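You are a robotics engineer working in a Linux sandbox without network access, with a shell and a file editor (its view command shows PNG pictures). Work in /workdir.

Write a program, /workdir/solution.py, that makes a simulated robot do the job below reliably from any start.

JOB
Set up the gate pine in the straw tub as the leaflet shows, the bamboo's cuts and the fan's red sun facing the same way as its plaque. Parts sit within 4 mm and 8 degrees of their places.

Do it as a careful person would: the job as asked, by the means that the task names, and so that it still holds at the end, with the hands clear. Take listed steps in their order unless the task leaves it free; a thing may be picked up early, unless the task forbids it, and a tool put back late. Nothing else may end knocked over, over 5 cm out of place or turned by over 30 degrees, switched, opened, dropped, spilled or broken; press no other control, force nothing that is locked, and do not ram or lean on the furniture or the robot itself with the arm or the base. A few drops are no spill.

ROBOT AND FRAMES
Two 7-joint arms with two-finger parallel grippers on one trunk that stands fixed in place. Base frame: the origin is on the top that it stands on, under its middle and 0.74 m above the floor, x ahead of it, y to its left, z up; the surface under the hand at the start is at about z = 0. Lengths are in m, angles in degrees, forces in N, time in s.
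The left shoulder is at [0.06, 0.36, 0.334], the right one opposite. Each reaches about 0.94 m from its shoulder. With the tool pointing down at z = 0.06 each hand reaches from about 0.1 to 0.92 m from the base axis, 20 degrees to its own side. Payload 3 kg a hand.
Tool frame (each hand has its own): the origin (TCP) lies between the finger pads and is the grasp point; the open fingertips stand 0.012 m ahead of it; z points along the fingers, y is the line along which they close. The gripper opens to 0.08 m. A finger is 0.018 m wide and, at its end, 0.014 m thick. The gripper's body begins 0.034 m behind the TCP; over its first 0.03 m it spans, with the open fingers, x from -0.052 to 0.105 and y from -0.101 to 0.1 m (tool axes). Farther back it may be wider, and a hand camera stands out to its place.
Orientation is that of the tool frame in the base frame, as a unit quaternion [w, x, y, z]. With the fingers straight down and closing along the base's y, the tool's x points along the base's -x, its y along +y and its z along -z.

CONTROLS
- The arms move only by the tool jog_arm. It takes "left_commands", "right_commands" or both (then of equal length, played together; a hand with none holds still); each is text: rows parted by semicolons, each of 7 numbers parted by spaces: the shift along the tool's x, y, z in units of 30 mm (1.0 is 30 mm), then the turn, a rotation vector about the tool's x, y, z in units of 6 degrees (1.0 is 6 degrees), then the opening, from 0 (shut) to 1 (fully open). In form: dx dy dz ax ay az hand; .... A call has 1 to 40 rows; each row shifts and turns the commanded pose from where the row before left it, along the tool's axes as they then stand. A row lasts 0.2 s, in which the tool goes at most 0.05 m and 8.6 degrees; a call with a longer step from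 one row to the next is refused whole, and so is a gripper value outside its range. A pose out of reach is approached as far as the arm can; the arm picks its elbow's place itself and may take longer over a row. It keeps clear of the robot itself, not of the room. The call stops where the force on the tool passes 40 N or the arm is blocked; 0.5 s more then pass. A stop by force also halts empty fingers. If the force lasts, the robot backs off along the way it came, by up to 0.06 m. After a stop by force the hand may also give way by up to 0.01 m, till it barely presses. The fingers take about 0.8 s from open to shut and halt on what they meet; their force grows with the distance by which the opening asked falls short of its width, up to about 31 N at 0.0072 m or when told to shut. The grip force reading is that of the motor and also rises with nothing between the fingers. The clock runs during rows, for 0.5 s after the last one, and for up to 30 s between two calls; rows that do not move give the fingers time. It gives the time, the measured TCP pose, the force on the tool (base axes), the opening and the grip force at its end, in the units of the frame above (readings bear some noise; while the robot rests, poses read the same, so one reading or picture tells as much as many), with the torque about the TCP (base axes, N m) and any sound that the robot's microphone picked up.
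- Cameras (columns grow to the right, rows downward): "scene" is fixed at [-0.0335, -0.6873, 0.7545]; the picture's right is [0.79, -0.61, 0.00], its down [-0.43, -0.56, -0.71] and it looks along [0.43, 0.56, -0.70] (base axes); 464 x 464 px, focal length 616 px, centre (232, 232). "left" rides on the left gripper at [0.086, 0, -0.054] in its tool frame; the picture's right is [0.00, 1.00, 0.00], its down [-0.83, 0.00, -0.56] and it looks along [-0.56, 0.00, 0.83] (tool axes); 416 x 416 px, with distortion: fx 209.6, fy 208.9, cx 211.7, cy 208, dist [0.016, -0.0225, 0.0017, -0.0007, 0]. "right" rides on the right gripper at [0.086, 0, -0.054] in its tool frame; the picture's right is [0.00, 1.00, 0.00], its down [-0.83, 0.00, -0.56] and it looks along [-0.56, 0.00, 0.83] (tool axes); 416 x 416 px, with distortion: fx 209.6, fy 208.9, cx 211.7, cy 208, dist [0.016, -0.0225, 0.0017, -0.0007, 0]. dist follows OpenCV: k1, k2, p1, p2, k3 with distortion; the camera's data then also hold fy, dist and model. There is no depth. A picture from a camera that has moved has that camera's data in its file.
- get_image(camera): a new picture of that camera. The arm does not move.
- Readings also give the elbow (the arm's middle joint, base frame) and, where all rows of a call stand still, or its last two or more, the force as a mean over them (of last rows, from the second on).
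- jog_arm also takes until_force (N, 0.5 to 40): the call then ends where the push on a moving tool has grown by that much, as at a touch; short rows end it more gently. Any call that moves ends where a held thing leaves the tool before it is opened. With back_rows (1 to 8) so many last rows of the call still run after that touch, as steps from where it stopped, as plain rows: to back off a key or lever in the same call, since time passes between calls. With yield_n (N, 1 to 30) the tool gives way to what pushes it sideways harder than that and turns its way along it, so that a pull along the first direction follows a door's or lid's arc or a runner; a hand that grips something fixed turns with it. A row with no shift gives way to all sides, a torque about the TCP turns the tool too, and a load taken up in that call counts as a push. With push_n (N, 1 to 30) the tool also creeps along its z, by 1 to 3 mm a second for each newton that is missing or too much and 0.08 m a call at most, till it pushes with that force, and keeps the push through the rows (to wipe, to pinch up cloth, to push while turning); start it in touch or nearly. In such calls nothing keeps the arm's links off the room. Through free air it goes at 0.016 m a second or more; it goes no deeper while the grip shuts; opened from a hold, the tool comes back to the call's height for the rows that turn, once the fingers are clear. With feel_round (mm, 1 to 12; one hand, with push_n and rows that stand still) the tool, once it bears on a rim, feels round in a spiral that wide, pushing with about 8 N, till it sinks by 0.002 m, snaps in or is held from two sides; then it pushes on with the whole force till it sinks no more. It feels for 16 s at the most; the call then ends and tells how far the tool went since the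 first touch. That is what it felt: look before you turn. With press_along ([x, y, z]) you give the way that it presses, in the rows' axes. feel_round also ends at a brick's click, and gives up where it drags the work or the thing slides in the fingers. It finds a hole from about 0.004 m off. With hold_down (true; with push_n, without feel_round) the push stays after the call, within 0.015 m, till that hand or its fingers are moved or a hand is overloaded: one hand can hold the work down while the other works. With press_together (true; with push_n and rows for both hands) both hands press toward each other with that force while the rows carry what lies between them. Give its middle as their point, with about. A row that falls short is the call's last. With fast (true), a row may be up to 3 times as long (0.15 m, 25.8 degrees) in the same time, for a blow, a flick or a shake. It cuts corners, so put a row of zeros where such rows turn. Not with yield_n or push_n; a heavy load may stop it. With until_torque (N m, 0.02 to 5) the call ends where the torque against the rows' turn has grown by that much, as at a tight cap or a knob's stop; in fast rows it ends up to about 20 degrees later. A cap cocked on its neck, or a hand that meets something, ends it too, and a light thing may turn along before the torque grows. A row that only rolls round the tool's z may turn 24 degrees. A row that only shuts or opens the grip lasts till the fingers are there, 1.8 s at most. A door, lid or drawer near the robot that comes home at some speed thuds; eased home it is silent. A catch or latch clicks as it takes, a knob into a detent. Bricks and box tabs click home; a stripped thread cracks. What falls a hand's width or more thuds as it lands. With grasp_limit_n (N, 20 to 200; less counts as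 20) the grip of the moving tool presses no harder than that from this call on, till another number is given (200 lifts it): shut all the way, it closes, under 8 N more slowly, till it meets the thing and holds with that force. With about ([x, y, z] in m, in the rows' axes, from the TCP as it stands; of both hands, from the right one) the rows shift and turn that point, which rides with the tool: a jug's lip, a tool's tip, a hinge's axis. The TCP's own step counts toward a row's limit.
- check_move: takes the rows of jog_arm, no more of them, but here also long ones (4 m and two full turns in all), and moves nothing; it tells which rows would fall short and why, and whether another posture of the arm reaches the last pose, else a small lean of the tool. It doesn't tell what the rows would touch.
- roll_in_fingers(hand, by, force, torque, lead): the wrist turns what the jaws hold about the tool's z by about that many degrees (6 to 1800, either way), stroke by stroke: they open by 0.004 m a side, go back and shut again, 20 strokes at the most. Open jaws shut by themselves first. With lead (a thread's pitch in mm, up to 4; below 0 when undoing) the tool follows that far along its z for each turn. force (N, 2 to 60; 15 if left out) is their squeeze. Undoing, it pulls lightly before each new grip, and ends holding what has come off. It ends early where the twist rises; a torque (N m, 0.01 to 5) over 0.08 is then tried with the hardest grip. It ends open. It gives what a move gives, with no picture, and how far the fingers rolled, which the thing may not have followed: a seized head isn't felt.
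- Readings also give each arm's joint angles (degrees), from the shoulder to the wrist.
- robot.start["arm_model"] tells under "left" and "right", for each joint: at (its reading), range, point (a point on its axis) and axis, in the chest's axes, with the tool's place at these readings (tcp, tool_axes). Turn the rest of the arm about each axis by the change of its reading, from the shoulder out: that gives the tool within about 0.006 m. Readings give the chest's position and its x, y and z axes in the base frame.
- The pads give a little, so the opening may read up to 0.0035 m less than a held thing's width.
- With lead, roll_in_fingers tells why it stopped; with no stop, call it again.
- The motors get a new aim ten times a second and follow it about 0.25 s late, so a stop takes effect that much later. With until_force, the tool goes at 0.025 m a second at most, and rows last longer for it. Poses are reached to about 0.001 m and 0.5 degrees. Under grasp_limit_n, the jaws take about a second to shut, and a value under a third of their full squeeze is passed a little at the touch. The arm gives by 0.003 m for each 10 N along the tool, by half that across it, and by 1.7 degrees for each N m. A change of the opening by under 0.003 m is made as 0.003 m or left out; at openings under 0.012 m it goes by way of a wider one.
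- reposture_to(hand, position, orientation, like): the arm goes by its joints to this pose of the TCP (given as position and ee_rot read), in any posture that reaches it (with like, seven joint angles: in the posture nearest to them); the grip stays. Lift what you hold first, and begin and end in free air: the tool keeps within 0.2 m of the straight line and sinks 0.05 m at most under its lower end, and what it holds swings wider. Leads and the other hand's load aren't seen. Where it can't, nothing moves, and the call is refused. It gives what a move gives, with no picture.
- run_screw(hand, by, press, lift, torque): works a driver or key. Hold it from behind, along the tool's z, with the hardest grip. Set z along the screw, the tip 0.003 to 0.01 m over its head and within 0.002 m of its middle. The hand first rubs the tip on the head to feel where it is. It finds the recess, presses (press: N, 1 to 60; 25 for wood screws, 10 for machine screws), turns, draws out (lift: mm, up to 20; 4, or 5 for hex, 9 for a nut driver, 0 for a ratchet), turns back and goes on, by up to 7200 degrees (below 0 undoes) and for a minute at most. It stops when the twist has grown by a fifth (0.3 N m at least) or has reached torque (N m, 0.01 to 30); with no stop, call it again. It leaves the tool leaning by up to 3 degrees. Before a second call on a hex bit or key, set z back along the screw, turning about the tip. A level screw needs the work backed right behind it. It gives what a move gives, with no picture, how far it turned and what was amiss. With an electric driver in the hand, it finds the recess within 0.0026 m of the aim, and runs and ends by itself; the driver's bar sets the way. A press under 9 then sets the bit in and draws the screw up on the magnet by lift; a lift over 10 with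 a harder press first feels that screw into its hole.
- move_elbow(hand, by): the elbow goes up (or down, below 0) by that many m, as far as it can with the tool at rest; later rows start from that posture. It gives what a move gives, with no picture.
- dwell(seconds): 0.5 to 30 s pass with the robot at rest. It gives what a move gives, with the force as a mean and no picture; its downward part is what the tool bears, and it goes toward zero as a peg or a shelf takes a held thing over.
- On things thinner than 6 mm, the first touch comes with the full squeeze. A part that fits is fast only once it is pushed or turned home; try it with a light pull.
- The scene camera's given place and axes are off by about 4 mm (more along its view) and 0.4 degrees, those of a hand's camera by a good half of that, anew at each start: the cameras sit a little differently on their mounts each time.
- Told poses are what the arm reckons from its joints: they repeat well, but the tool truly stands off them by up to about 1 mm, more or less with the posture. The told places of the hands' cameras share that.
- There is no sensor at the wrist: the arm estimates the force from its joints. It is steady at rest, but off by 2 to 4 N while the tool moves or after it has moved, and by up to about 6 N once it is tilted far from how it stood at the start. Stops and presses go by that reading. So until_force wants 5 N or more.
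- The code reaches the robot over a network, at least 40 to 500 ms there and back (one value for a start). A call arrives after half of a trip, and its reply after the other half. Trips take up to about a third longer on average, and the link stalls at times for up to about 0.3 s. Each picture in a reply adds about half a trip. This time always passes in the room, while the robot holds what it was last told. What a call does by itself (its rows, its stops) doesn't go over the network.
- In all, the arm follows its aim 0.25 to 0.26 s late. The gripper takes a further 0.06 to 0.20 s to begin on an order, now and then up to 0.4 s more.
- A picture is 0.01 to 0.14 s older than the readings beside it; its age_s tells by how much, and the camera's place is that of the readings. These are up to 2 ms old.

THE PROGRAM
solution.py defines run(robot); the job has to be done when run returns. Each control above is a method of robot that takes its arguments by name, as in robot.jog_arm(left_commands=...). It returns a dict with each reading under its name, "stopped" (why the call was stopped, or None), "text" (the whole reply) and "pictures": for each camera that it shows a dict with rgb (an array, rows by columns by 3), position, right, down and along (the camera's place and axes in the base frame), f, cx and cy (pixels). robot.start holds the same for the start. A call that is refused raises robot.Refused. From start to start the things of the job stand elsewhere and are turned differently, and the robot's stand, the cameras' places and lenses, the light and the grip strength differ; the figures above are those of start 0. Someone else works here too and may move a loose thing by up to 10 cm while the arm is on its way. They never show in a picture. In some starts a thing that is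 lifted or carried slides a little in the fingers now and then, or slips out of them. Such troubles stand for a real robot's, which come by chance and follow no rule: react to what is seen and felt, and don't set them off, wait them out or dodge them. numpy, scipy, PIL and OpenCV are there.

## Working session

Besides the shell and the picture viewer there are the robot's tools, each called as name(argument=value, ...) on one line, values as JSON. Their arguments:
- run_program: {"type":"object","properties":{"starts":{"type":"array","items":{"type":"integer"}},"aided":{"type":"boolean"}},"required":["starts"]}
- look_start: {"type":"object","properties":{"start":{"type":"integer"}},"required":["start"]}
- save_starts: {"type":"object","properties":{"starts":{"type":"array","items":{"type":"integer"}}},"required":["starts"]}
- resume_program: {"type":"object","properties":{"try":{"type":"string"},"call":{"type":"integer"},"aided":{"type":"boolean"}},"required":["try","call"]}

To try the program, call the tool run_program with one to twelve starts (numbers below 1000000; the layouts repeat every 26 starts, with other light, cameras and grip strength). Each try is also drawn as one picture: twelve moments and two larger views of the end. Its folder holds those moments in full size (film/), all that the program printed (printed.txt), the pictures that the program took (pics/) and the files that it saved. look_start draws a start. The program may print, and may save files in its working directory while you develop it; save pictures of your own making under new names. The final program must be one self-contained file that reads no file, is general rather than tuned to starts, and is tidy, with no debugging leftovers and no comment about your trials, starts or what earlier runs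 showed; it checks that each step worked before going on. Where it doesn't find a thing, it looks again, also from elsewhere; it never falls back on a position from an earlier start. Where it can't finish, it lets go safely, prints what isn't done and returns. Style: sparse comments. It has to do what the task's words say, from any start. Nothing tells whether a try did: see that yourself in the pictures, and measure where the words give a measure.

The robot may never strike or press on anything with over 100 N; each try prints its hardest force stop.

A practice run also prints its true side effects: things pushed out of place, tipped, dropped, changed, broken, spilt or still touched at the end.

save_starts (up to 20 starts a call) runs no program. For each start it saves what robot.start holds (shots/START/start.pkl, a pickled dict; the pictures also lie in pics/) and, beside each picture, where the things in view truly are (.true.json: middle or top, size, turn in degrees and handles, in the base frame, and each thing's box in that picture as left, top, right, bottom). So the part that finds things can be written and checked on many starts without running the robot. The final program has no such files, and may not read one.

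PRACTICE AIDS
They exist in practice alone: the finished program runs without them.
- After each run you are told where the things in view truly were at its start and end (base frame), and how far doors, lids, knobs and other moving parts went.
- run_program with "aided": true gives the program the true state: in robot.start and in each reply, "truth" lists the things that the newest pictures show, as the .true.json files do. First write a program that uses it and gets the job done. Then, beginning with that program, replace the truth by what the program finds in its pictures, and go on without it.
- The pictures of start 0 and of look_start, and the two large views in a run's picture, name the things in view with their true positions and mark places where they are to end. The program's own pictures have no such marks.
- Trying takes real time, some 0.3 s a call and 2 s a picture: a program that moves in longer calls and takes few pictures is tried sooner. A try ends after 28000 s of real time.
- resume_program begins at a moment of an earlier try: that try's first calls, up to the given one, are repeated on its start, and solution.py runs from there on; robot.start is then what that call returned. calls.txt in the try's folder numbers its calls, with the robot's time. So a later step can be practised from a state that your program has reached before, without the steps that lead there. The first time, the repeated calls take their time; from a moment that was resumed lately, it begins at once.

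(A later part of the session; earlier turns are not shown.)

```bash
cd /workdir; cat src/e_look.py
```

```text
# ---------------------------------------------------------------- looking

CAMERA = pose((0.086, 0, -0.054), np.c_[Y, unit(np.array([-0.827, 0, -0.562])), unit(np.array([-0.562, 0, 0.827]))])
# Views over the left half of the table: the camera's place, what it looks at, its roll.
OVERVIEW = (((0.33, 0.24, 0.48), (0.22, 0.22, 0), 180), ((0.38, 0.33, 0.5), (0.42, 0.33, 0), 0),
            ((0.4, 0.33, 0.45), (0.58, 0.45, 0), 0), ((0.45, 0.07, 0.5), (0.43, 0.05, 0), 0))
MISSING, CLEAR = 0.25, 0.36


def aimed(at, target, roll):
    """Tool poses that put the hand's camera at a place and the target above the fingers in its picture."""
    along = unit(target - at)
    level = unit(np.cross(along, X) + 1e-6 * Y)
    R = np.stack([level, np.cross(along, level), along], -1) @ rot(2, roll) @ rot(0, -10 * DEG)
    return pose(at, R) @ inverse(CAMERA)


def landmarks(thing):
    """Points of a thing that a good view shows."""
    kind = thing.kind
    if kind == "tub":
        points = np.array([hole for name, hole in HOLES.items() if name != "ring"])
    elif kind == "ring":
        points = circle(RING_RADIUS, n=8)
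    else:
        whole = POLES[kind] if kind in POLES else FAN_LENGTH if kind == "fan" else SPRIGS[kind][1]
        points = np.array([0, 0.05, 0.15, 0.3, 0.5, 0.75, 0.85, 0.97])[:, None] * whole * Z
    return apply(thing.pose, points)


def in_sight(eyes, points, solids):
    """For each eye, the share of the points that nothing hides."""
    way = eyes[:, None] - points
    reach = np.minimum(np.arange(0.012, 0.36, 0.008), length(way)[..., None] - 0.01)
    ray = points[:, None] + unit(way)[:, :, None] * reach[..., None]
    return (distance(ray, solids, 0.004).min(-1) > 0.002).mean(-1)


class Viewer(Cell):
    def view(self, arm, thing, before):
        """A posture from which the arm's camera sees the thing well, from another side than before; its price."""
        points, axis, flat = landmarks(thing), thing.pose[:3, 2], thing.kind in ("tub", "ring")
        other, others = self.other(arm), [t for t in self.things if t is not thing and not t.lost]
        buried = distance(points, [s for t in others for s in t.solids()], 0.01) < -0.002
        points = points if buried.all() else points[~buried]
        target = (points.min(0) + points.max(0)) / 2
        reach = max(0.15, 1.7 * length(points - target).max())
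        up, around, far = product((-10, 8, 24, 40, 56, 72), range(0, 360, 15), (1, 1.3, 1.7)).T
        ways = rot(2, around * DEG) @ rot(1, -up * DEG) @ X
        eyes = target + reach * far[:, None] * ways
        alike = ("bamboo", "leaf", "wood") if thing.kind in SPRIGS else ("bamboo", "leaf")
        confusing = [s for t in others if t.colour in alike for s in t.solids()]
        cost = 18 - 14 * in_sight(eyes, points, self.surroundings([thing]) + other.base + other.solids())
        cost += 3 * (far - 1) + 2 * (up < 20) + 40 * np.maximum(0.1 - eyes[:, 0], 0)
        cost -= 4 * in_sight(2 * target - eyes, points, confusing)
        along = abs(ways @ axis)
        cost += 10 * np.maximum(0.75 - along, 0) if flat else np.interp(along, (0.7, 0.87, 1), (0, 1.7, 10))
        if (thing.kind in POLES or thing.kind == "fan") and not before:
            cost += 4 * np.maximum(0.6 + ways @ thing.pose[:3, 1], 0)
        for shot in before:
            sights = [v if flat else v - (v @ axis)[..., None] * axis for v in (ways, shot.eye - target)]
            cost += 10 / len(before) * np.maximum(0.85 - np.sin(angle_between(*sights)), 0)
            cost += 15 * np.maximum(0.5 - angle_between(ways, shot.eye - target), 0)
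        cost[gap(pose(eyes), np.array([[0, 0, 0, 0.02]]), self.obstacles(arm)) < 0.03] = np.inf
        order = np.argsort(cost)[:np.isfinite(cost).sum()]
        for some in np.split(order, [50, 130]):
            pick, roll = product(some, range(0, 360, 30)).reshape(-1, 2).T
            pick = pick.astype(int)
            tools = aimed(eyes[pick], target, roll * DEG)
            seen = apply(inverse(tools @ CAMERA), points)
            u, v = seen[..., 0] / seen[..., 2], seen[..., 1] / seen[..., 2]
            outside = ((abs(u) > 0.85) | (v < -0.85) | (v > np.where(abs(u) < 0.2, 0.6, 0.22))).mean(-1)
            q, price = self.nearest_posture(arm, tools, cost[pick] + 14 * outside)
            if q is not None:
                return q, price
        return None, np.inf

    def riders(self, base):
        """The parts that stand in, or lie on, a tub or stand."""
        if base.loose or base.pose is None:
            return []
        parts = [t for t in self.things if t.loose and not t.lost and not self.holder(t)]
        return [t for t in parts if distance(np.maximum(place(t.pose) - 0.012 * Z, [-9, -9, 0.01]), base.solids(), 0.01) < 0]

    def shift(self, thing, to):
        for rider in self.riders(thing):
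            rider.pose = to @ inverse(thing.pose) @ rider.pose
        thing.pose = to

    def review(self, shot):
        """Follows the things that someone has pushed aside, and gives them."""
        news, fixed = [], [rider for base in self.things for rider in self.riders(base)]
        for thing in self.things:
            if thing.lost or thing.kind == "corner" or thing in fixed or self.holder(thing):
                continue
            was = quality(thing, [shot], if_hidden=1)
            if was < 0.45:
                found = seek_slid(thing, shot)
                gain = np.diff(agreement(thing.marks, np.array([thing.pose, found]), [shot], 0.005)[0])[0]
                better = gain > 20 and quality(thing, [shot], found) > max(0.5, was + 0.2)
                if better and departure(thing, found, thing.pose) > 0.008:
                    self.shift(thing, found)
                    news.append(thing)
        return news

    def snap(self, arm):
        picture = self.robot.get_image(camera=arm.name)["pictures"][arm.name]
        if arm.gain is None:
            arm.gain = grey_gain(picture["rgb"])
        shot = Shot(picture, arm, self.body + self.left.solids() + self.right.solids(), self.things)
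        shot.news = self.review(shot)
        return shot

    def look_at(self, thing, arms, before):
        """One more close picture of the thing, by the arm that is better placed."""
        for _ in range(3):
            q, price, arm = min(((*self.view(arm, thing, before), arm) for arm in arms), key=lambda v: v[1])
            if q is None:
                break
            with suppress(Blocked):
                self.travel(arm, q)
                return self.snap(arm)
        raise Blocked(f"no view of the {thing.kind}")

    def overview(self, scatter):
        """Pictures of the whole table from above."""
        shots, rolls = [], np.arange(-45, 46, 15)
        self.rest(*self.arms)
        for arm in self.arms:
            for at, target, roll in OVERVIEW if not arm.held else ():
                at, target = [at, target] * np.array([1, -arm.side, 1]) + RNG.normal(0, scatter, (2, 3)) * [[1, 1, 0.5], [2, 2, 0]]
                tools = aimed(np.tile(at, (len(rolls), 1)), target, (roll + rolls) * DEG)
                q = self.nearest_posture(arm, tools, abs(rolls) / 30)[0]
                with suppress(Blocked):
                    if q is not None:
                        self.travel(arm, q)
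                        shots.append(self.snap(arm))
            self.rest(arm)
        return shots


# ---------------------------------------------------------------- finding and measuring

class Watcher(Viewer):
    def sockets(self, part):
        """The floors of the holes in which the part may stand."""
        if not part.loose or part.kind == "ring":
            return []
        if part.kind in POLES:
            stand, floors = self.the("pole stand"), POLE_STAND_HOLES
        else:
            stand, floors = self.the("sprig stand"), np.r_[SPRIG_STAND_HOLES, SPRIG_STAND_HOLES * [-1, -1, 1]]
        holes = np.array([hole for name, hole in HOLES.items()
                          if name != "ring" and (name in POLES) == (part.kind in POLES)]) - HOLE_DEPTH * Z
        return [p for base, points in ((stand, floors), (self.tub, holes)) if not base.lost for p in apply(base.pose, points)]

    def find(self, thing, shots):
        if thing.kind == "corner":
            fits = [anneal(thing, shots, pose(product(np.arange(0.6, 1.0, 0.01), np.arange(0.5, 1.0, 0.01), [0])), 0.006)]
        else:
            known = [t for t in self.things if not t.lost and t.kind != "corner" and t not in self.riders(thing)]
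            fits = [seek(thing, shots, [s for t in known for s in t.solids()]) for _ in range(1 if thing.loose else 2)]
        if self.sockets(thing):
            standing, score = seek_standing(thing, shots, np.array(self.sockets(thing)))
            fits.append((standing, score if thing.round else 2 * score))
        was, thing.pose = thing.pose, max(fits, key=lambda fit: fit[1])[0]
        if thing.pose is not None:
            adjust([thing], shots)
            little_seen = not thing.loose and tally(thing, shots)[0] < 0.4 * len(thing.marks.centre)
            thing.lost = little_seen or quality(thing, shots) < (0.3 if thing.loose else 0.42)
            if thing.kind == "ring":
                flat = abs(thing.pose[2, 2]) > 0.96 and thing.pose[2, 3] < 0.02
                upright = thing.pose @ pose(R=rot(0, np.pi * (thing.pose[2, 2] < 0)))
                thing.pose = pose(place(upright) * [1, 1, 0]) if flat else upright
            if thing.loose:
                thing.settle(0.014 * (thing.pose[2, 2] < 0.9))
        found, thing.pose = thing.pose, was
        if not thing.lost:
            self.shift(thing, found)
        return not thing.lost

    def look_over(self, scatter, arms=(), doubtful=()):
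        """Seeks all that is lost, and those of the doubtful things that do not show where they are taken to be."""
        shots = self.overview(scatter)
        for thing in doubtful:
            thing.lost = thing.lost or quality(thing, shots, if_hidden=1) < CLEAR
        fixtures = [t for t in self.things if t.lost and not t.loose and self.find(t, shots)]
        if fixtures and arms:
            adjust(fixtures, shots, arms=arms)
        for part in self.things:
            if part.lost and part.loose:
                self.find(part, shots)

    def search(self, wanted, arms=()):
        """Looks over the table, from new places each time, until the wanted things are found."""
        for scatter in (0, 0.05, 0.08, 0.08):
            if any(thing.lost for thing in wanted):
                self.look_over(scatter, arms)
        for thing in wanted:
            if thing.lost:
                raise Trouble(f"the {thing.kind} is not to be found")

    def resurvey(self):
        sure = [self.tub, *self.riders(self.tub), self.left.held, self.right.held]
        with suppress(Trouble):
            self.look_over(0.05, doubtful=[t for t in self.things if t not in sure])

    def sort_poles(self, shots):
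        """Tells the poles in the stand apart by their heights."""
        stand, poles = self.the("pole stand"), [self.the(kind) for kind in POLES]
        for pole in poles:
            pole.lost = True
        adjust([stand], shots)
        fits = [[seek_standing(pole, shots, foot[None]) for foot in apply(stand.pose, POLE_STAND_HOLES)] for pole in poles]
        order = max(itertools.permutations(range(3)), key=lambda ks: sum(row[k][1] for row, k in zip(fits, ks)))
        for pole, row, k in zip(poles, fits, order):
            pole.pose, pole.lost = row[k][0], False

    def calibrate(self):
        """Learns from the holes of the tub how the cameras sit on the hands."""
        for _ in range(4):
            self.search([self.tub])
            shots = []
            for arm in self.arms:
                own = []
                with suppress(Blocked):
                    for _ in range(3):
                        own.append(self.look_at(self.tub, [arm], own))
                shots += own
                self.rest(arm)
            refit(self.tub, shots)
            adjust([self.tub], shots, (8, 4, 2, 2), self.arms)
            fits = [quality(self.tub, [shot]) for shot in shots]
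            if min(fits) > CLEAR and np.mean(fits) > 0.55 and not any(self.tub in shot.news for shot in shots[1:]):
                return
            self.tub.lost = fits[-1] < CLEAR
            for arm in self.arms:
                arm.eye = np.eye(4)

    def survey(self):
        for arm in self.arms:
            self.jog(arm, [shifted(arm.tool, [-0.03, 0, max(0.4 - arm.tool[2, 3], 0)])], step=0.04)
        with suppress(Trouble):
            self.search([t for t in self.things if t.kind not in ("pot", "twine")], self.arms)
        self.unseen = UNSEEN[1:] if self.the("corner").lost else []
        self.calibrate()
        if sum(t.kind in POLES for t in self.riders(self.the("pole stand"))) > 1:
            shots = []
            for _ in range(2):
                shots.append(self.look_at(self.the("tall pole"), self.arms, shots))
            self.sort_poles(shots)

    def chances(self, part, n=1500):
        """Families of poses into which the part may have got."""
        def scattered(shift, turn):
            return nudged(part.pose, part.token, RNG.normal(size=(n, 6)) * np.repeat([shift, turn], 3))

        holder = self.holder(part)
        along = part.pose @ pose(np.arange(-0.051 if holder else 0, 0.05, 0.003)[:, None] * Z)
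        families = [np.vstack([along, slips(part, holder.tool) if holder else scattered(0.008, 0.2)])]
        if part.kind in SPRIGS:
            families += [scattered(0.003, 0.25), scattered(0.001, 1.2)]
        elif not part.round:
            families.append((along[:, None] @ TURNS).reshape(-1, 4, 4))
        if part.kind in POLES:
            end_for_end = part.pose @ pose((POLES[part.kind] + np.arange(-0.051, 0.052, 0.006))[:, None] * Z, rot(0, np.pi))
            families.append((end_for_end[:, None] @ TURNS).reshape(-1, 4, 4))
        feet = [p for p in self.sockets(part) if length((p - place(part.pose))[:2]) < 0.015]
        return families + ([standing_on(np.array(feet))] if feet and not holder else [])

    def fit(self, part, shots):
        """Fits the part to close pictures, along with the tub if that is near and in sight; whether the result is precise."""
        refit(part, shots, *self.chances(part))
        near = length((place(part.pose) - place(self.tub.pose))[:2]) < 0.12
        both = near and tally(self.tub, shots)[0] > 36
        doubt = np.sqrt(np.diag(adjust([part, self.tub] if both else [part], shots)[0]))
        clear = sum(quality(part, [shot]) > CLEAR for shot in shots if shot.arm.held is not part)
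        part.settle()
        if near and part.kind == "ring" and len(shots) < 3:
            return False
        enough = 0.002 if near and part.kind in SPRIGS and not self.holder(part) else 0.001
        return clear > 1 and doubt[:2].max() < enough and doubt[5] < 1.5 * DEG

    def measure(self, part, arms, own=()):
        """Looks at the part from new sides until its pose is precise; whether it was there."""
        shots, start, fresh = [], part.pose, True
        for _ in range(5):
            try:
                shot = self.look_at(part, arms, shots)
            except Blocked:
                if len(shots) + len(own) < 2:
                    raise
                self.fit(part, [*shots, *own])
                break
            if part in shot.news or self.tub in shot.news:
                start = part.pose
                if shots and fresh:  # a second such change points to a wrong pose rather than to a move
                    shots, fresh = [], False
            shots.append(shot)
            if len(shots) > 1:
                if self.fit(part, [*shots, *own]):
                    return True
                if quality(part, shots) < MISSING:
                    part.pose = start
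                    if not own:
                        break
        return len(shots) + len(own) > 1 and quality(part, shots) > CLEAR

    def locate(self, part):
        for _ in range(3):
            self.search([self.tub, part])
            self.rest(*self.arms)
            if self.measure(part, self.arms) and gap(part.pose, balls_of(part.shape), self.surroundings([part])) < 0.012:
                return
            part.lost = True
        raise Trouble(f"the {part.kind} does not show clearly")

    def confirm(self, arm, thing):
        """Makes sure by one picture that the thing is still where it was."""
        shot = self.snap(arm)
        if thing in shot.news or quality(thing, [shot], if_hidden=1) < MISSING:
            thing.lost = thing is self.tub and thing not in shot.news
            raise Trouble(f"the {thing.kind} has moved")
        return shot

    def regrip(self, holder, was):
        """Takes over the measured pose of the held part; gives by how much it has changed."""
        part = holder.held
        holder.grip, holder.span = inverse(part.pose) @ holder.tool, holder.width + PADS
        return departure(part, part.pose, was)

    def gauge(self, holder):
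        """Measures with both cameras how the part sits in the hand."""
        was = holder.held.pose
        self.measure(holder.held, [self.other(holder)], [self.snap(holder)])
        return self.regrip(holder, was)

    def slippage(self, holder):
        """How far the part has plainly shifted in the hand, going by one picture from each camera."""
        part, was = holder.held, holder.held.pose
        shots = [self.snap(arm) for arm in self.arms]
        unmoved = anneal(part, shots, was[None], 0.002, lambda poses: -(departure(part, poses, was) / 0.0012) ** 2)[0]
        refit(part, shots, *self.chances(part))
        if quality(part, shots) < max(quality(part, shots, unmoved) + 0.12, CLEAR):
            part.pose = was
        return self.regrip(holder, was)
```

```bash
cd /workdir; cat src/f_grasp.py
```

```text
# ---------------------------------------------------------------- planning grips

APPROACH, RETREAT, HOVER = 0.065, 0.035, 0.015
GAPE, LOOSE = 0.014, 0.008
HANDOVER_PRICE, SNUG_PRICE, DROP_PRICE, DEAR = 3.0, 2.0, 60.0, 14.0
SNUG, SHOVE = 0.45, 0.035
RING_TILT = 20 * DEG

# Tool poses in the part's frame, by style and by turn about the part's axis.
Grips = namedtuple("Grips", "poses width cost")
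Way = namedtuple("Way", "arm grip width start track price")
Relay = namedtuple("Relay", "posture way price")


def price_of(plan):
    return plan.price if plan else np.inf


def reaching(point, lean, roll, short, tilt=0):
    """The tool pose that stops short of the point, leaning from straight above towards +x."""
    return back(pose(point, rot(1, (lean + 180) * DEG) @ rot(2, roll * DEG) @ rot(1, tilt * DEG)), short)


def grip_styles(part):
    """Rows of: pose, width between the fingers, cost for each turn."""
    def style(point, lean, roll, short, width, cost=0.0, tilt=0):
        return reaching(point, lean, roll, short, tilt), width, cost + 0 * TURN_ANGLES

    kind = part.kind
    if kind == "ring":
        for lean, roll, tilt in product((0, 90), (90, -90), (-20, 0, 20)):
            yield style(RING_RADIUS * X, lean, roll, 0.004 if lean else 0.0075, 2 * ROPE_RADIUS, abs(tilt) / 20, tilt)
    elif kind in POLES:
        whole = POLES[kind]
        heights = np.r_[whole - 0.031, np.arange(whole - CUT_HEIGHT, 0.02, -0.022)]
        for height, lean, roll in product(heights, (25, 38, 50, 64, 77, 90, 110), (0, 180)):
            reach = whole - CUT_HEIGHT / 2 * (1 + abs(np.cos(TURN_ANGLES))) - height
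            cost = np.where(reach > 0.002, 0.4 * (reach < 0.008), np.inf)
            yield style(height * Z, lean, roll, 0.004 * (lean > 60), 2 * POLE_RADIUS, cost)
    else:
        for height, lean, roll in product(np.arange(part.stem - 0.01, 0.009, -0.012), range(60, 136, 15), (0, 180)):
            yield style(height * Z, lean, roll, 0.003, 2 * STEM_RADIUS, 0.2)
            if height < 0.03 or height > part.stem - 0.02 or kind == "fan":
                yield style(height * Z, lean, roll, 0.0075, 2 * STEM_RADIUS, 1.0)
    if kind == "fan":
        flat = np.where(abs(np.sin(TURN_ANGLES)) < 0.01, 0, np.inf)
        for lean, roll, short in product(range(0, 91, 15), (0, 180), (0.003, 0.014)):
            yield style((FAN_LENGTH - 0.016) * Z, lean, roll, short, BLADE, flat if lean > 40 or short < 0.01 else np.inf)
    if kind in SPRIGS:
        stem, whole, radius = SPRIGS[kind]
        middle, half = (stem + whole) / 2 * Z, (whole - stem) / 2
        for lean, roll in product((15, 30, 42, 54, 66, 78, 90, 110), (0, 180)):
            yield style(middle, lean, roll, 0.002, 2 * radius, 0.6)
        for skew, roll, tilt in product((-58, -44, -28, 28, 44, 58), (0, 180), (0, 13, 26)):
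            extra = max(half - radius, 0) * abs(np.sin(skew * DEG))
            yield style(middle, 90, roll + skew, 0.002, 2 * (radius + extra), 1.5 + (extra / 0.0023) ** 2, tilt)


def all_grips(part):
    poses, width, cost = map(np.array, zip(*grip_styles(part)))
    poses, width = TURNS @ poses[:, None], np.repeat(width[:, None], len(TURNS), 1)
    cost[hand_gap(poses, width + LOOSE, part.shape) < 0.0025] = np.inf
    keep = np.isfinite(cost).any(1)
    return Grips(poses[keep], width[keep], cost[keep])


def pinch(room):
    """The price of having little room."""
    return np.where(room > 0.002, 5 * np.maximum(1 - room / 0.014, 0) ** 2, np.inf)


def crowding(grips, grip, width):
    """The price of having one hand at each of the grips while the other has the given one."""
    live = np.isfinite(grips.cost)
    poses, widths = grips.poses[live], grips.width[live] + GAPE
    room = np.min([hand_gap(back(poses, by), widths, moved(back(grip, own), hand_solids(width + GAPE)))
                   for by, own in ((0, 0), (0.025, 0), (0, 0.025))], axis=0)
    apart = angle_between(poses[:, :3, 2], grip[:3, 2])
    price = np.full(live.shape, np.inf)
    price[live] = pinch(room) + np.maximum(110 * DEG - apart, 0)
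    return price


def any_turn(price, part):
    return np.broadcast_to(price.min(1, keepdims=True), price.shape) if part.round else price


def cheapest(price, count):
    """Indices of some cheap grips that are not much alike."""
    price = price.copy()
    for _ in range(count):
        style, turn = np.unravel_index(price.argmin(), price.shape)
        if np.isinf(price[style, turn]):
            break
        yield style, turn
        price[style, np.cos(TURN_ANGLES - TURN_ANGLES[turn])[:price.shape[1]] > 0.8] += 2
        price[style, turn] = np.inf
        price[max(style - 4, 0):style + 5] += 0.4


class Options:
    """One track of straight tool moves for each grip; tracks are priced roughly and checked on demand."""

    def __init__(self, arm, grips, tracks, gapes, solids, body, leeway, graze):
        self.arm, self.grips, self.gapes, self.solids = arm, grips, gapes, solids
        self.tracks = tracks.reshape(len(tracks), -1, 4, 4)
        self.ways = {}
        live = np.flatnonzero(np.isfinite(grips.cost))
        room = np.full(len(live), 0.05)
        for step in np.argsort(self.tracks[:, 0, 2, 3]):
            tools, widths = self.tracks[step, live], grips.width.flat[live] + gapes[step]
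            ends = 0.01 * leeway ** 2 if step in (0, len(tracks) - 1) else 0
            room = np.minimum(room, hand_gap(tools, widths, solids[1:] + arm.base) - ends + graze)
            good = (room > 0.002) & (hand_gap(tools, widths, solids[:1]) > 0.0002)
            live, room = live[good], room[good]
        self.cost = np.full(grips.cost.size, np.inf)
        berth = hand_gap(self.tracks[[0, len(tracks) // 2]][:, live], grips.width.flat[live], body).min(0)
        self.cost[live] = grips.cost.flat[live] + pinch(room) + 90 * np.maximum(0.04 - berth, 0)
        q, index = arm.postures(self.tracks[len(tracks) // 2, live], 20 * DEG)
        price = np.full(grips.cost.size, np.inf)
        np.minimum.at(price, live[index], self.posture_cost(q, arm.link_room(q, solids)))
        self.price = (price + self.cost).reshape(grips.cost.shape)

    def posture_cost(self, q, room):
        return self.arm.price(q) + np.where(room > 0.012, 100 * np.maximum(0.035 - room, 0), np.inf)

    def way(self, index):
        """The checked way for a grip, or None; its price is put right."""
        k = np.ravel_multi_index(index, self.price.shape)
        if k not in self.ways:
            arm, track, width = self.arm, self.tracks[:, k], self.grips.width[index]
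            hand = hand_balls(width + GAPE)
            q = now = arm.postures(track[:1])[0]
            price = np.zeros(len(q))
            for step in range(len(track)):
                if not len(q):
                    break
                path, good = arm.follow(now, between(track[max(step - 1, 0)], track[step], 0.025, 8 * DEG))
                now = path[-1]
                room = np.minimum(arm.link_room(now, self.solids), arm.own_room(now, hand))
                price = np.maximum(price, self.posture_cost(now, room))
                q, now, price = (v[good & np.isfinite(price)] for v in (q, now, price))
            self.price[index] = total = price.min(initial=np.inf) + self.cost[k]
            self.ways[k] = Way(arm, self.grips.poses[index], width, q[price.argmin()], track, total) if len(q) else None
        return self.ways[k]

    def best(self, extra=0.0):
        """Index of the cheapest grip that holds up, or None."""
        for _ in range(200):
            total = self.price + extra
            index = np.unravel_index(total.argmin(), total.shape)
            if np.isinf(total[index]):
                break
            known = np.ravel_multi_index(index, total.shape) in self.ways
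            if self.way(index) and known:
                return index
        return None

    def best_way(self):
        index = self.best()
        return None if index is None else self.way(index)


def cheapest_way(options):
    return min((some.best_way() for some in options), key=price_of)


class Planner(Watcher):
    leeway = 1.0  # scales the straight ways in and out
    graze = 0.0  # by how much the hand may come closer to things than otherwise
    passes = 0  # handovers of the part in work

    def options(self, arm, part, grips, tracks, gapes):
        solids = self.obstacles(arm, [part, *self.riders(part)], REST)
        return Options(arm, grips, np.array(tracks), gapes, solids, self.body, self.leeway, self.graze)

    def pick_options(self, arm, part, grips):
        tools, k = part.pose @ grips.poses, self.leeway
        upright = part.pose[2, 2] > 0.9 and part.kind != "ring"
        rise = part.pose[:3, 2] * 0.06 if upright else k * 0.07 * Z
        level = abs(tools[..., 2, 2:3]) < 0.7
        first = shifted(back(tools, np.where(level[..., 0], RETREAT + k * 0.01, k * APPROACH)), level * k * 0.03 * Z)
        tracks = first, back(tools, k * RETREAT), back(tools, k * 0.015), tools, shifted(tools, rise / 2), shifted(tools, rise)
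        return self.options(arm, part, grips, tracks, [GAPE] * 4 + [0] * 2)

    def seat(self, part):
        return self.tub.pose @ pose(HOLES[part.hole] - part.depth * Z)

    def place_options(self, arm, part, grips):
        """The ring goes down over the poles and ends tipped, since one finger is under it."""
        solids, seat, k = self.obstacles(arm, [part], REST), self.seat(part), self.leeway
        seated = level = seat @ grips.poses
        if part.kind == "ring":
            tips = to_matrix(RING_TILT * np.cross(unit(place(grips.poses) * [1, 1, 0]), Z))
            seated = seat @ pose(RING_RADIUS * np.sin(RING_TILT) * Z, tips) @ grips.poses
            above = shifted(level, axes(seat) @ [0, 0.006, max(POLES.values()) - HOLE_DEPTH + HOVER])
            aside = shifted(above, k * 0.025 * Z)
        else:
            above = shifted(level, (HOLE_DEPTH + HOVER) * Z)
            aside = shifted(above, axes(seat) @ (k ** 2 * 0.022 * unit(HOLES[part.hole] * [1, 1, 0]) + k * 0.025 * Z))
        live, drop = np.isfinite(grips.cost), np.zeros(grips.cost.shape)
        heights = np.arange(0, 0.021 if k == 1 else 0.026, 0.005)
        room = np.array([hand_gap(shifted(seated[live], h * Z), grips.width[live] + LOOSE, solids) for h in heights])
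        if part.kind == "fan":  # its blade must not come down on the fingers
            caught = [hand_gap(shifted(grips.poses[live], h * Z), grips.width[live] + LOOSE, part.shape) < 0.003 for h in heights]
            room[1:][np.logical_or.accumulate(caught[1:])] = -1
        drop[live] = heights[(DROP_PRICE * heights[:, None] + pinch(room + self.graze)).argmin(0)]
        tools = shifted(seated, drop[..., None] * Z)
        turn = to_vector(axes(tools) @ flip(axes(above)))
        down = [pose(place(above) + t * (place(tools) - place(above)), to_matrix(t * turn) @ axes(above)) for t in (0, 0.33, 0.66)]
        out = -tools[..., :3, 2]
        out = np.where(place(grips.poses)[..., 2:] > part.stem, unit(out + 1.5 * Z), out)
        away = [shifted(tools, out * by) for by in (0, 0.015, max(k * RETREAT, 0.025))]
        tracks = aside, *down, *away, shifted(away[-1], k ** 2 * 0.025 * Z)
        return self.options(arm, part, grips._replace(cost=grips.cost + DROP_PRICE * drop), tracks, [0] * 4 + [LOOSE] * 4)

    def worth(self, part, grips, places, arm, relays):
        """For each grip of the arm, the price of placing the part from it with so many handovers at most."""
        for _ in range(4):
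            for index in list(cheapest(places[arm].price, 5)):
                places[arm].way(index)
        price = places[arm].price
        if relays:
            onward = self.worth(part, grips, places, self.other(arm), relays - 1)
            for index in cheapest(onward[:, :1] if part.round else onward, 6):
                relay = crowding(grips, grips.poses[index], grips.width[index]) + onward[index]
                price = np.minimum(price, relay + HANDOVER_PRICE + grips.cost)
        return any_turn(price, part)

    def plan_pick(self, part):
        """The pick that leads to the part's place most easily, with the price of it all."""
        grips = all_grips(part)
        picks = {arm: self.pick_options(arm, part, grips) for arm in self.arms}
        places = {arm: self.place_options(arm, part, grips) for arm in self.arms}
        best = None
        for relays, arm in itertools.product(range(3), self.arms):
            if price_of(best) < 2 + HANDOVER_PRICE * relays:
                break
            worth = self.worth(part, grips, places, arm, relays)
            for _ in range(40):
                index = picks[arm].best(worth)
                if index is None or relays:
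                    break
                before = worth[index]
                places[arm].way((index[0], places[arm].price[index[0]].argmin()) if part.round else index)
                worth = any_turn(places[arm].price, part).copy()
                if worth[index] <= before:
                    break
            if index is not None and picks[arm].price[index] + worth[index] < price_of(best):
                best = picks[arm].way(index)._replace(price=picks[arm].price[index] + worth[index])
        return best

    def snugly(self, plan, subject, dear):
        """Makes the plan, with less leeway if that is what it takes."""
        self.leeway = 1.0
        roomy = plan(subject)
        if price_of(roomy) > dear:
            self.leeway = SNUG
            snug = plan(subject)
            if price_of(snug) + SNUG_PRICE < price_of(roomy):
                return snug
        self.leeway = 1.0
        return roomy

    def plan_fetch(self, part):
        return self.snugly(self.plan_pick, part, DEAR)

    def hardship(self, part):
        """The prices of the easiest pick of the part and of the easiest way into its place, added."""
        grips, total = all_grips(part), 0
        for options in (self.pick_options, self.place_options):
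            if np.isfinite(total):
                total += price_of(cheapest_way(options(arm, part, grips) for arm in self.arms))
        return total

    def plan_place(self, arm, angles=np.arange(0, 360, 5) * DEG):
        poses = spin(angles if arm.held.round else [0]) @ arm.grip[None, None]
        grips = Grips(poses, np.full(poses.shape[:2], arm.span), np.zeros(poses.shape[:2]))
        return self.place_options(arm, arm.held, grips).best_way()

    def plan_descent(self, arm):
        """The way down for the held part as it now sits in the hand. If it can't be turned, the hand may brush the others."""
        angles = heading(inverse(self.tub.pose) @ arm.held.pose) + np.array([0, -4, 4]) * DEG
        way = self.plan_place(arm, angles)
        if way is None and not arm.held.round:
            self.graze = 0.0045
            way = self.plan_place(arm)
            self.graze = 0.0
        return way

    def plan_onward(self, arm):
        """The way of the held part into its place, or a handover if that is better."""
        way = self.plan_place(arm)
        return min(way, self.plan_handover(arm), key=price_of) if price_of(way) > 6 and self.passes < 7 else way

    def plan_put_down(self, arm, n=3000):
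        """A way to lay the held part on a free spot of the table."""
        part, (yaw, tilt, roll) = arm.held, RNG.uniform(-np.pi, np.pi, (3, n))
        R = rot(2, yaw) @ rot(0, (part.kind != "ring") * np.pi / 2 + tilt / 7) @ rot(2, roll)
        poses, balls = pose(RNG.uniform((0.2, -0.5, 0), (0.55, 0.5, 0), (n, 3)), R) @ pose(-part.token), balls_of(part.shape)
        heights = apply(poses, balls[:, :3])[..., 2] - balls[:, 3]
        poses = shifted(poses, (0.002 - heights.min(-1, keepdims=True)) * Z)
        cost = np.where(gap(poses, balls, self.obstacles(arm, [part], REST)[1:]) > 0.04, 40 * np.ptp(heights, axis=-1), np.inf)
        tools = poses[None] @ arm.grip
        tracks = shifted(tools, 0.06 * Z), tools, back(tools, 0.02), shifted(back(tools, RETREAT), 0.03 * Z)
        grips = Grips(np.broadcast_to(arm.grip, tools.shape), np.full((1, n), arm.span), cost[None])
        return self.options(arm, part, grips, tracks, [0] + [GAPE] * 3).best_way()

    def plan_nudge(self, ring, short):
        """A way to push the ring towards its place with the tips of the shut fingers, stopping short by so much."""
        off, outward = (place(ring.pose) - place(self.seat(ring))) * [1, 1, 0], TURNS[:, :3, 0]
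        push = outward @ off
        touches = np.array([pose(0.0035 * rot(1, (lean - 90) * DEG) @ Z) @ reaching(RING_RADIUS * X, lean, roll, ROPE_RADIUS + 0.0125)
                            for lean, roll in product((48, 58, 68, 77), (0, 180))])
        tools = pose(place(self.seat(ring)) + off + 0.001 * Z) @ TURNS @ touches[:, None]
        cost = np.where(push > 0.5 * length(off), 1500 * length(off - push[:, None] * outward), np.inf) + np.zeros((len(tools), 1))
        near = shifted(tools, (short + 0.005) * outward)
        far = shifted(back(near, RETREAT), 0.02 * Z)
        tracks = far, near, shifted(tools, (short - push)[:, None] * outward), near, far
        return self.plan_push(ring, tracks, cost)

    def plan_shove(self, thing, push, n=1500):
        """A way to push the thing by so much over the table, with the tips of the shut fingers."""
        balls, riders = balls_of(thing.solids()), self.riders(thing)
        free = gap(pose(np.linspace(0, 1, 6)[:, None] * push), balls, self.surroundings([thing, *riders])[1:] + self.body)
        if free.min() < min(free[0], 0.004) - 0.001:
            return None
        glance, yaw, lean, roll = RNG.uniform([-15, 0, 0, 0], [15, 360, 75, 360], (n, 4)).T * DEG
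        target = RNG.choice(balls, n)
        tips = target[:, :3] - (target[:, 3:] + 0.018) * (rot(2, glance * thing.loose) @ unit(push))
        tips[:, 2] = np.maximum(tips[:, 2], 0.003 + 0.016 * np.sin(lean))
        tools, shut = back(pose(tips, rot(2, yaw) @ rot(1, np.pi - lean) @ rot(2, roll)), 0.012), np.zeros(n)
        touch, above = (hand_gap(back(tools, by), shut, thing.solids()) for by in (0, 0.02))
        spared = np.minimum(gap(tools, BODY_BALLS, thing.solids()), hand_gap(tools, shut, [s for t in riders for s in t.solids()]))
        good = (touch > 0.003) & (touch < 0.011) & (above > 0.003) & (spared > 0.012)
        lever = target[:, :3] - apply(thing.pose, thing.token[None])
        cost = np.where(good, 2 * abs(glance) + 100 * abs(np.cross(unit(push), lever)[:, 2]) + 30 * length(lever), np.inf)
        far, end = back(tools, APPROACH), shifted(tools, push + touch[:, None] * unit(push))
        tracks = np.array([far, tools, end, shifted(tools, push), shifted(far, push)])
        return self.plan_push(thing, tracks[:, None], cost[None] - cost.min() if good.any() else cost[None])

    def plan_room(self, part, things):
        """Of these things, the one to push so that the part is easier to handle, and the way; or None twice."""
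        self.leeway, best = SNUG, (np.inf, None, None)
        now = self.hardship(part)
        for thing, yaw, far in itertools.product(things, range(0, 360, 20), (SHOVE, 2 * SHOVE, 3.5 * SHOVE)):
            push, stood = far * rot(2, yaw * DEG) @ X, thing.pose
            way = self.plan_shove(thing, push) if thing.loose or far == SHOVE else None
            if way:
                self.shift(thing, shifted(stood, push))
                then = self.hardship(part)
                self.shift(thing, stood)
                price = then + way.price / 3 + 15 * far + 4 * (thing is not part)
                if then < now - 1 and price < best[0]:
                    best = price, thing, way
        return best[1:]

    def plan_push(self, thing, tracks, cost):
        grips = Grips(tracks[1], np.zeros(cost.shape), cost)
        return cheapest_way(self.options(arm, thing, grips, tracks, [0] * 5) for arm in self.arms)

    def plan_handover(self, giver):
        """The giver's posture and the taker's way for passing the part on towards its place."""
        part, taker = giver.held, self.other(giver)
        grips = all_grips(part)
        places = {arm: self.place_options(arm, part, grips) for arm in self.arms}
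        crowded = crowding(grips, giver.grip, giver.span) + HANDOVER_PRICE + 1.5 * self.passes
        for relays in range(3):
            price = crowded + self.worth(part, grips, places, taker, relays)
            candidates = list(cheapest(price, 8))
            for index in candidates if not relays else ():
                last = (index[0], places[taker].price[index[0]].argmin()) if part.round else index
                price[index] = crowded[index] + price_of(places[taker].way(last))
            for index in sorted(candidates, key=price.__getitem__):
                found = np.isfinite(price[index]) and self.meeting(giver, taker, grips.poses[index])
                if found:
                    return Relay(found[0], Way(taker, grips.poses[index], grips.width[index], found[1], None, 0), price[index])
        return None

    def meeting(self, giver, taker, taking):
        """Postures of both arms, in free air, from which the taker can close in on its grip."""
        grip = giver.grip
        across = unit(grip[:3, 2] - taking[:3, 2])
        level = unit(np.cross(across, np.eye(3)[np.argmin(abs(across))]))
        x, z, swing, yaw = product((0.36, 0.48), (0.4, 0.48), range(0, 360, 20), (-30, 0, 30)).T
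        R = rot(2, (yaw + 90 * giver.side - 90) * DEG) @ rot(1, swing * DEG) \
            @ np.array([np.cross(across, level), across, level])
        where = pose(np.c_[x, 0 * x, z], R) @ pose(-(place(grip) + place(taking)) / 2)
        hand, best = hand_balls(0.05), []
        for arm, tools in ((giver, where @ grip), (taker, back(where @ taking, APPROACH))):
            solids = self.surroundings([giver.held]) + self.other(arm).base
            q, index = arm.postures(tools, 20 * DEG)
            price = arm.price(q)
            price[(gap(tools, hand, solids)[index] < 0.04) | (arm.link_room(q, solids) < 0.04)] = np.inf
            least, posture = np.full(len(tools), np.inf), np.zeros((len(tools), 7))
            order = np.argsort(-price)
            least[index[order]], posture[index[order]] = price[order], q[order]
            best.append((least, posture))
        total = best[0][0] + best[1][0]
        for k in np.argsort(total)[:12]:
            if np.isinf(total[k]):
                break
            give, take = best[0][1][k], best[1][1][k]
            path, near = taker.follow(take, between(back(where[k] @ taking, APPROACH), where[k] @ taking, 0.025, 1))
            away = giver.follow(give, between(where[k] @ grip, back(where[k] @ grip, APPROACH), 0.025, 1))[1]
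            apart = min(taker.link_room(path, giver.solids(give)).min(), giver.link_room(give, taker.solids(path[-1])))
            if near and away and min(apart, giver.own_room(give, hand), taker.own_room(take, hand)) > 0.025:
                return give, take
        return None
```

```bash
cd /workdir; sed -n 80,125p runs/030_start225/spy.txt | cut -c1-260; ls runs/030_start225; cat tools/off.py; cat tools/lib.py
```

```text
## ===== tall pole tall pole t=173
61 reposture_to {'hand': 'left', 'like': [0, -55, 0, 125, 0, 100, 0]} t=181.3 p=[0.3033, 0.3603, 0.6026] q=[0, -55, 0, 125, 0, 100, 0] w=0.08 F=[-0.3, -1.5, -1.6]  
62 reposture_to {'hand': 'left', 'like': [16, -22, 18, 132, -17, 85, 1]} t=183.7 p=[0.4109, 0.2012, 0.3906] q=[15, -22, 18, 132, -17, 85, 1] w=0.08 F=[0.0, -1.0, -0.7]  
63 reposture_to {'hand': 'left', 'like': [31, 10, 36, 139, -34, 70, 2]} t=185.7 p=[0.2753, 0.0504, 0.143] q=[30, 10, 36, 139, -34, 70, 3] w=0.08 F=[0.7, -1.0, -1.7]  
64 reposture_to {'hand': 'left', 'like': [36, 8, 46, 154, -53, 86, -45]} t=188.1 p=[0.2408, 0.1394, 0.1588] q=[37, 8, 44, 154, -53, 86, -45] w=0.08 F=[-0.3, -0.2, -2.4]  
65 get_image {'camera': 'left'} shot 16
66 reposture_to {'hand': 'left', 'like': [30, 10, 36, 139, -34, 70, 3]} t=191.4 p=[0.2757, 0.0508, 0.1428] q=[31, 10, 36, 139, -34, 70, 2] w=0.08 F=[0.0, -0.3, -1.7]  
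67 reposture_to {'hand': 'left', 'like': [15, -22, 18, 132, -17, 85, 1]} t=193.6 p=[0.4108, 0.202, 0.3911] q=[15, -22, 18, 132, -17, 85, 1] w=0.08 F=[-1.8, -0.3, -1.1]  
68 reposture_to {'hand': 'left', 'like': [32, 24, -1, 111, -2, 106, 53]} t=196.1 p=[0.3989, 0.16, 0.1968] q=[32, 24, 0, 111, -2, 106, 53] w=0.08 F=[-0.6, -0.9, 0.2]  
69 jog_arm {'left_commands': '2 rows'} t=197.4 p=[0.3987, 0.1612, 0.1766] q=[31, 26, 0, 112, -2, 104, 53] w=0.08 F=[-0.1, 0.0, 0.4]  
70 get_image {'camera': 'left'} shot 17
## fit tall pole [16, 17] ok q [0.6, 0.47] sd [0.75, 0.91, 0.42] 0.5 e[0.1, 1.8, 2.9] t0.7 y0.3 tub 
## plan_pick tall pole tall pole left price 1.3 at [0.0, 4.0, 186.0] lean 64 w28 cpu 2
71 jog_arm {'left_commands': '2 rows'} t=204.8 p=[0.3985, 0.1613, 0.1767] q=[31, 26, 0, 112, -2, 104, 53] w=0.042 F=[-0.1, 0.1, 0.5]  
72 jog_arm {'left_commands': '2 rows'} t=206.2 p=[0.3982, 0.161, 0.1973] q=[31, 24, 0, 112, -2, 106, 53] w=0.042 F=[-0.1, -1.0, -0.6]  
73 reposture_to {'hand': 'left', 'like': [-28, -3, 24, 141, 38, 97, 27]} t=209.1 p=[0.3662, 0.25, 0.2597] q=[-20, -3, 16, 141, 38, 97, 27] w=0.042 F=[0.9, -4.1, -1.5]  
74 jog_arm {'left_commands': '3 rows'} t=210.6 p=[0.3467, 0.2309, 0.2463] q=[-19, -5, 18, 145, 40, 94, 26] w=0.042 F=[-0.4, -3.5, -3.1]  
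75 get_image {'camera': 'left'} shot 18
76 jog_arm {'left_commands': '18 rows', 'until_force': 12} t=216.1 p=[0.3188, 0.2022, 0.1971] q=[-16, -1, 20, 151, 44, 85, 23] w=0.042 F=[1.5, -4.5, -1.2]  
77 jog_arm {'left_commands': '2 rows'} t=217.8 p=[0.3189, 0.2023, 0.1972] q=[-16, -1, 20, 151, 44, 85, 23] w=0.0266 F=[1.7, -4.8, -1.2]  
78 jog_arm {'left_commands': '8 rows'} t=220.3 p=[0.3193, 0.2015, 0.256] q=[-16, -10, 19, 150, 45, 94, 28] w=0.026 F=[0.5, -3.6, -2.9]  
79 get_image {'camera': 'right'} shot 19
## plan_place left price 0.9 at [-1.0, 4.0, 187.0] lean 64 w28 
## insert
80 jog_arm {'left_commands': '5 rows'} t=223.2 p=[0.3822, 0.2012, 0.2874] q=[-16, -4, 18, 138, 43, 98, 33] w=0.026 F=[-0.5, -3.8, -3.2]  
81 reposture_to {'hand': 'left', 'like': [13, 13, 7, 122, 16, 103, 45]} t=225.5 p=[0.3825, 0.1736, 0.2442] q=[12, 13, 8, 121, 16, 104, 45] w=0.0261 F=[0.4, -0.1, -0.5]  stopped (left hand): the force on the tool passed its limit at 40 N (the readings are from 
## PRINT the left arm was stopped on its way: stopped (left hand): the force on the tool passed its limit at 40 N (the readings are from after the stop); the commanded pose is now the measured one
## PRINT resurvey
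## overview
82 jog_arm {'left_commands': '-0.0026 -0.0062 -0.3261 -0.0085 0.0004 0.0089 0.0000'} t=226.8 p=[0.3914, 0.1739, 0.2498] q=[12, 13, 8, 119, 16, 105, 45] w=0.0261 F=[-0.5, -2.4, -1.3]  
83 reposture_to {'hand': 'left', 'like': [0, -55, 0, 125, 0, 100, 0]} t=229.9 p=[0.3034, 0.3605, 0.6031] q=[0, -55, 0, 125, 0, 100, 0] w=0.0261 F=[-0.4, -1.7, -3.1]  
84 reposture_to {'hand': 'right', 'like': [-4, -6, 27, 122, 20, 95, 16]} t=232.5 p=[0.4064, -0.1352, 0.3439] q=[-2, -5, 25, 121, 20, 96, 16] w=0.08 F=[3.6, -2.9, -0.7]  
85 get_image {'camera': 'right'} shot 20
86 reposture_to {'hand': 'right', 'like': [35, -57, 8, 154, -25, 82, -109]} t=237.4 p=[0.3113, -0.2451, 0.4262] q=[36, -56, 7, 154, -26, 82, -109] w=0.08 F=[4.3, -0.2, -0.6]  
87 get_image {'camera': 'right'} shot 21
88 reposture_to {'hand': 'right', 'like': [43, -52, -14, 168, -59, 81, -84]} t=240.2 p=[0.3583, -0.3538, 0.3244] q=[41, -52, -12, 168, -59, 79, -84] w=0.08 F=[1.7, 0.9, 0.3]  
89 get_image {'camera': 'right'} shot 22
90 reposture_to {'hand': 'right', 'like': [79, -45, -8, 155, -39, 60, -89]} t=243.3 p=[0.2529, -0.0444, 0.3981] q=[77, -45, -7, 155, -38, 59, -90] w=0.08 F=[2.7, -0.8, 1.1]  
91 get_image {'camera': 'right'} shot 23
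92 reposture_to {'hand': 'right', 'like': [0, -55, 0, 125, 0, 100, 0]} t=247.4 p=[0.3032, -0.3595, 0.6029] q=[0, -55, 0, 125, 0, 100, 0] w=0.08 F=[3.4, 0.5, -0.8]  
93 get_image {'camera': 'right'} shot 24
## plan_place left price 6.8 at [-1.0, 4.0, 187.0] lean 64 w28 
## plan_handover ('right price 0.0 at [2.0, -3.0, 119.0] lean 77 w28', np.float64(3.5)) cpu 2
## hand_over
94 reposture_to {'hand': 'left', 'like': [30, -27, -3, 137, 76, 75, 81]} t=254.5 p=[0.3653, 0.0078, 0.5126] q=[30, -27, -2, 137, 76, 75, 81] w=0.0259 F=[-0.4, -4.6, -3.1]  
95 get_image {'camera': 'left'} shot 25
calls.txt
data.pkl
film
film.png
pics
printed.txt
solution.py
spy.txt
# exec it: offline replay helpers for runs logged by dev.py
exec(open('/workdir/tools/lib.py').read())
for _f in('e_cell','e_look','f_grasp','g_job'): exec(compile(open(f'/workdir/src/{_f}.py').read(),_f,'exec'))
class Off:
    def __init__(s,run):
        s.dir=glob.glob(f'/workdir/runs/*{run}')[-1]; s.d=load(s.dir+'/data.pkl'); s.start=s.d['start']; s.log=s.d['log']; s.job=Job(s)
        for a in s.job.arms: a.gain=grey_gain(next(e for e in s.log if e['arm']==a.name)['pic']['rgb'])
    def state(s,k,things=True,eye=True):
        e=s.log[k]; j=s.job
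        for a in j.arms:
            a.q,a.tool,a.width=e['q'][a.name],e['tool'][a.name],e['width'][a.name]
            if eye: a.eye=e['eye'][a.name]
            if things: a.held=None
        if things:
            for t,x in zip(j.things,e['things']):
                t.pose,t.lost=x[1],x[2]; t.hole=x[4] if len(x)>4 else None
                for a in j.arms:
                    if a.name in x[3]: a.held,a.grip,a.span=t,inverse(t.pose)@a.tool,a.width+PADS
            if not j.tub.lost: j.unseen=[]
        return j
    def shot(s,k):
        e=s.log[k]; j=s.state(k,False,False); a=j.left if e['arm']=='left' else j.right
        sh=Shot(e['pic'],a,j.body+j.left.solids()+j.right.solids(),j.things); sh.k=k; sh.e=e; sh.news=[]; return sh
def true_of(kind,truth): return [true_pose(x)[1] for x in truth if NAMES.get(x['name'])==kind]
import pickle,glob,sys,time,os
for _f in ['src/a_geom.py','src/b_arm.py','src/c_things.py','tools/truth.py']+(['src/d_vision.py'] if os.path.exists('/workdir/src/d_vision.py') else []): exec(compile(open('/workdir/'+_f).read(),_f,'exec'))
class Any:
    def __init__(s,*a): pass
class U(pickle.Unpickler):
    def find_class(s,m,n):
        try: return super().find_class(m,n)
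        except Exception: return Any
def load(f):
    d=U(open(f,'rb')).load()
    for e in d.get('log',[]):
        if e['pic']['rgb'].ndim<3: e['pic']['rgb']=cv2.imdecode(e['pic']['rgb'],1)
    return d
def mosaic(ims,cols,name):
    h=max(i.shape[0] for i in ims); w=max(i.shape[1] for i in ims); W=np.zeros((h*((len(ims)+cols-1)//cols),w*cols,3),np.uint8)
    for k,i in enumerate(ims): W[k//cols*h:k//cols*h+i.shape[0],k%cols*w:k%cols*w+i.shape[1]]=i
    cv2.imwrite('/workdir/view/'+name+'.png',W[...,::-1])
def shots_of(d,pick=lambda e:True,arms=None,things=()):
    arms=arms or {n:Arm(n,d['start']) for n in('left','right')}
    for n,a in arms.items(): a.gain=grey_gain(next(e for e in d['log'] if e['arm']==n)['pic']['rgb'])
    out=[]
    for k,e in enumerate(d['log']):
        if not pick(e): continue
        for n,a in arms.items():
            if isinstance(e['q'],dict): a.q,a.tool,a.width=e['q'][n],e['tool'][n] if isinstance(e['tool'],dict) else a.frames(e['q'][n])[7],e['width'][n] if isinstance(e['width'],dict) else .08
            elif n==e['arm']: a.q,a.tool,a.width=e['q'],e['tool'],e['width']
            else: a.q=REST
        a=arms[e['arm']]; o=arms['left' if a.name=='right' else 'right']
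        s=Shot(e['pic'],a,a.solids()+a.base+o.base+o.solids()+POST,things); s.e=e; s.k=k; out.append(s)
    return out,arms
def draw(shot,items,scale=2,crop=None,edges=False):
    im=cv2.resize(np.clip(255*(shot.rgb/255)**.7,0,255).astype(np.uint8),None,fx=scale,fy=scale,interpolation=cv2.INTER_CUBIC); c=[]
    for t,T,col in items:
        shot.look_for(t); p,o,v=shot.outline(t.marks,T); u,w=shot.pixels(p); c.append(np.c_[u,w])
        for a,b in zip(u[v],w[v]): cv2.circle(im,(int((a+.5)*scale*16-8),int((b+.5)*scale*16-8)),16,col,-1,cv2.LINE_AA,4)
    if crop:
        c=np.clip(c[0],0,416); m=(c.min(0)+c.max(0))/2*scale; h=max(np.ptp(c,axis=0).max()*scale*1.25,60); M=np.array([[crop/h,0,crop/2-m[0]*crop/h],[0,crop/h,crop/2-m[1]*crop/h]]); im=cv2.warpAffine(im,M,(crop,crop),flags=cv2.INTER_AREA)
    return im
def resid(t,s,reach=2):
    c,r,pl,w=find_edges(t,s,reach); seen=apply(inverse(s.camera)@t.pose,c); return c,((seen*pl).sum(-1)+r)*1000,w
DATA=[f for f in sorted(glob.glob('/workdir/runs/01[24]*/data.pkl'))+sorted(glob.glob('/workdir/runs/009*/data.pkl')) if f.split('/')[-2] not in('009_start50','009_start51')]
def tip(t): return apply(t.pose,np.array([0*Z,t.token]))
def setup(d):
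    things=[]; S,arms=shots_of(d,things=things); C=[s for s in S if s.e['tag'] in('cal','tub')]
    tub=Thing('tub',[true_pose(x)[1] for x in C[-1].e['truth'] if x['name']=='straw tub'][0]); adjust([tub],C,(8,4,2,2),list(arms.values())); return S,things,tub
```

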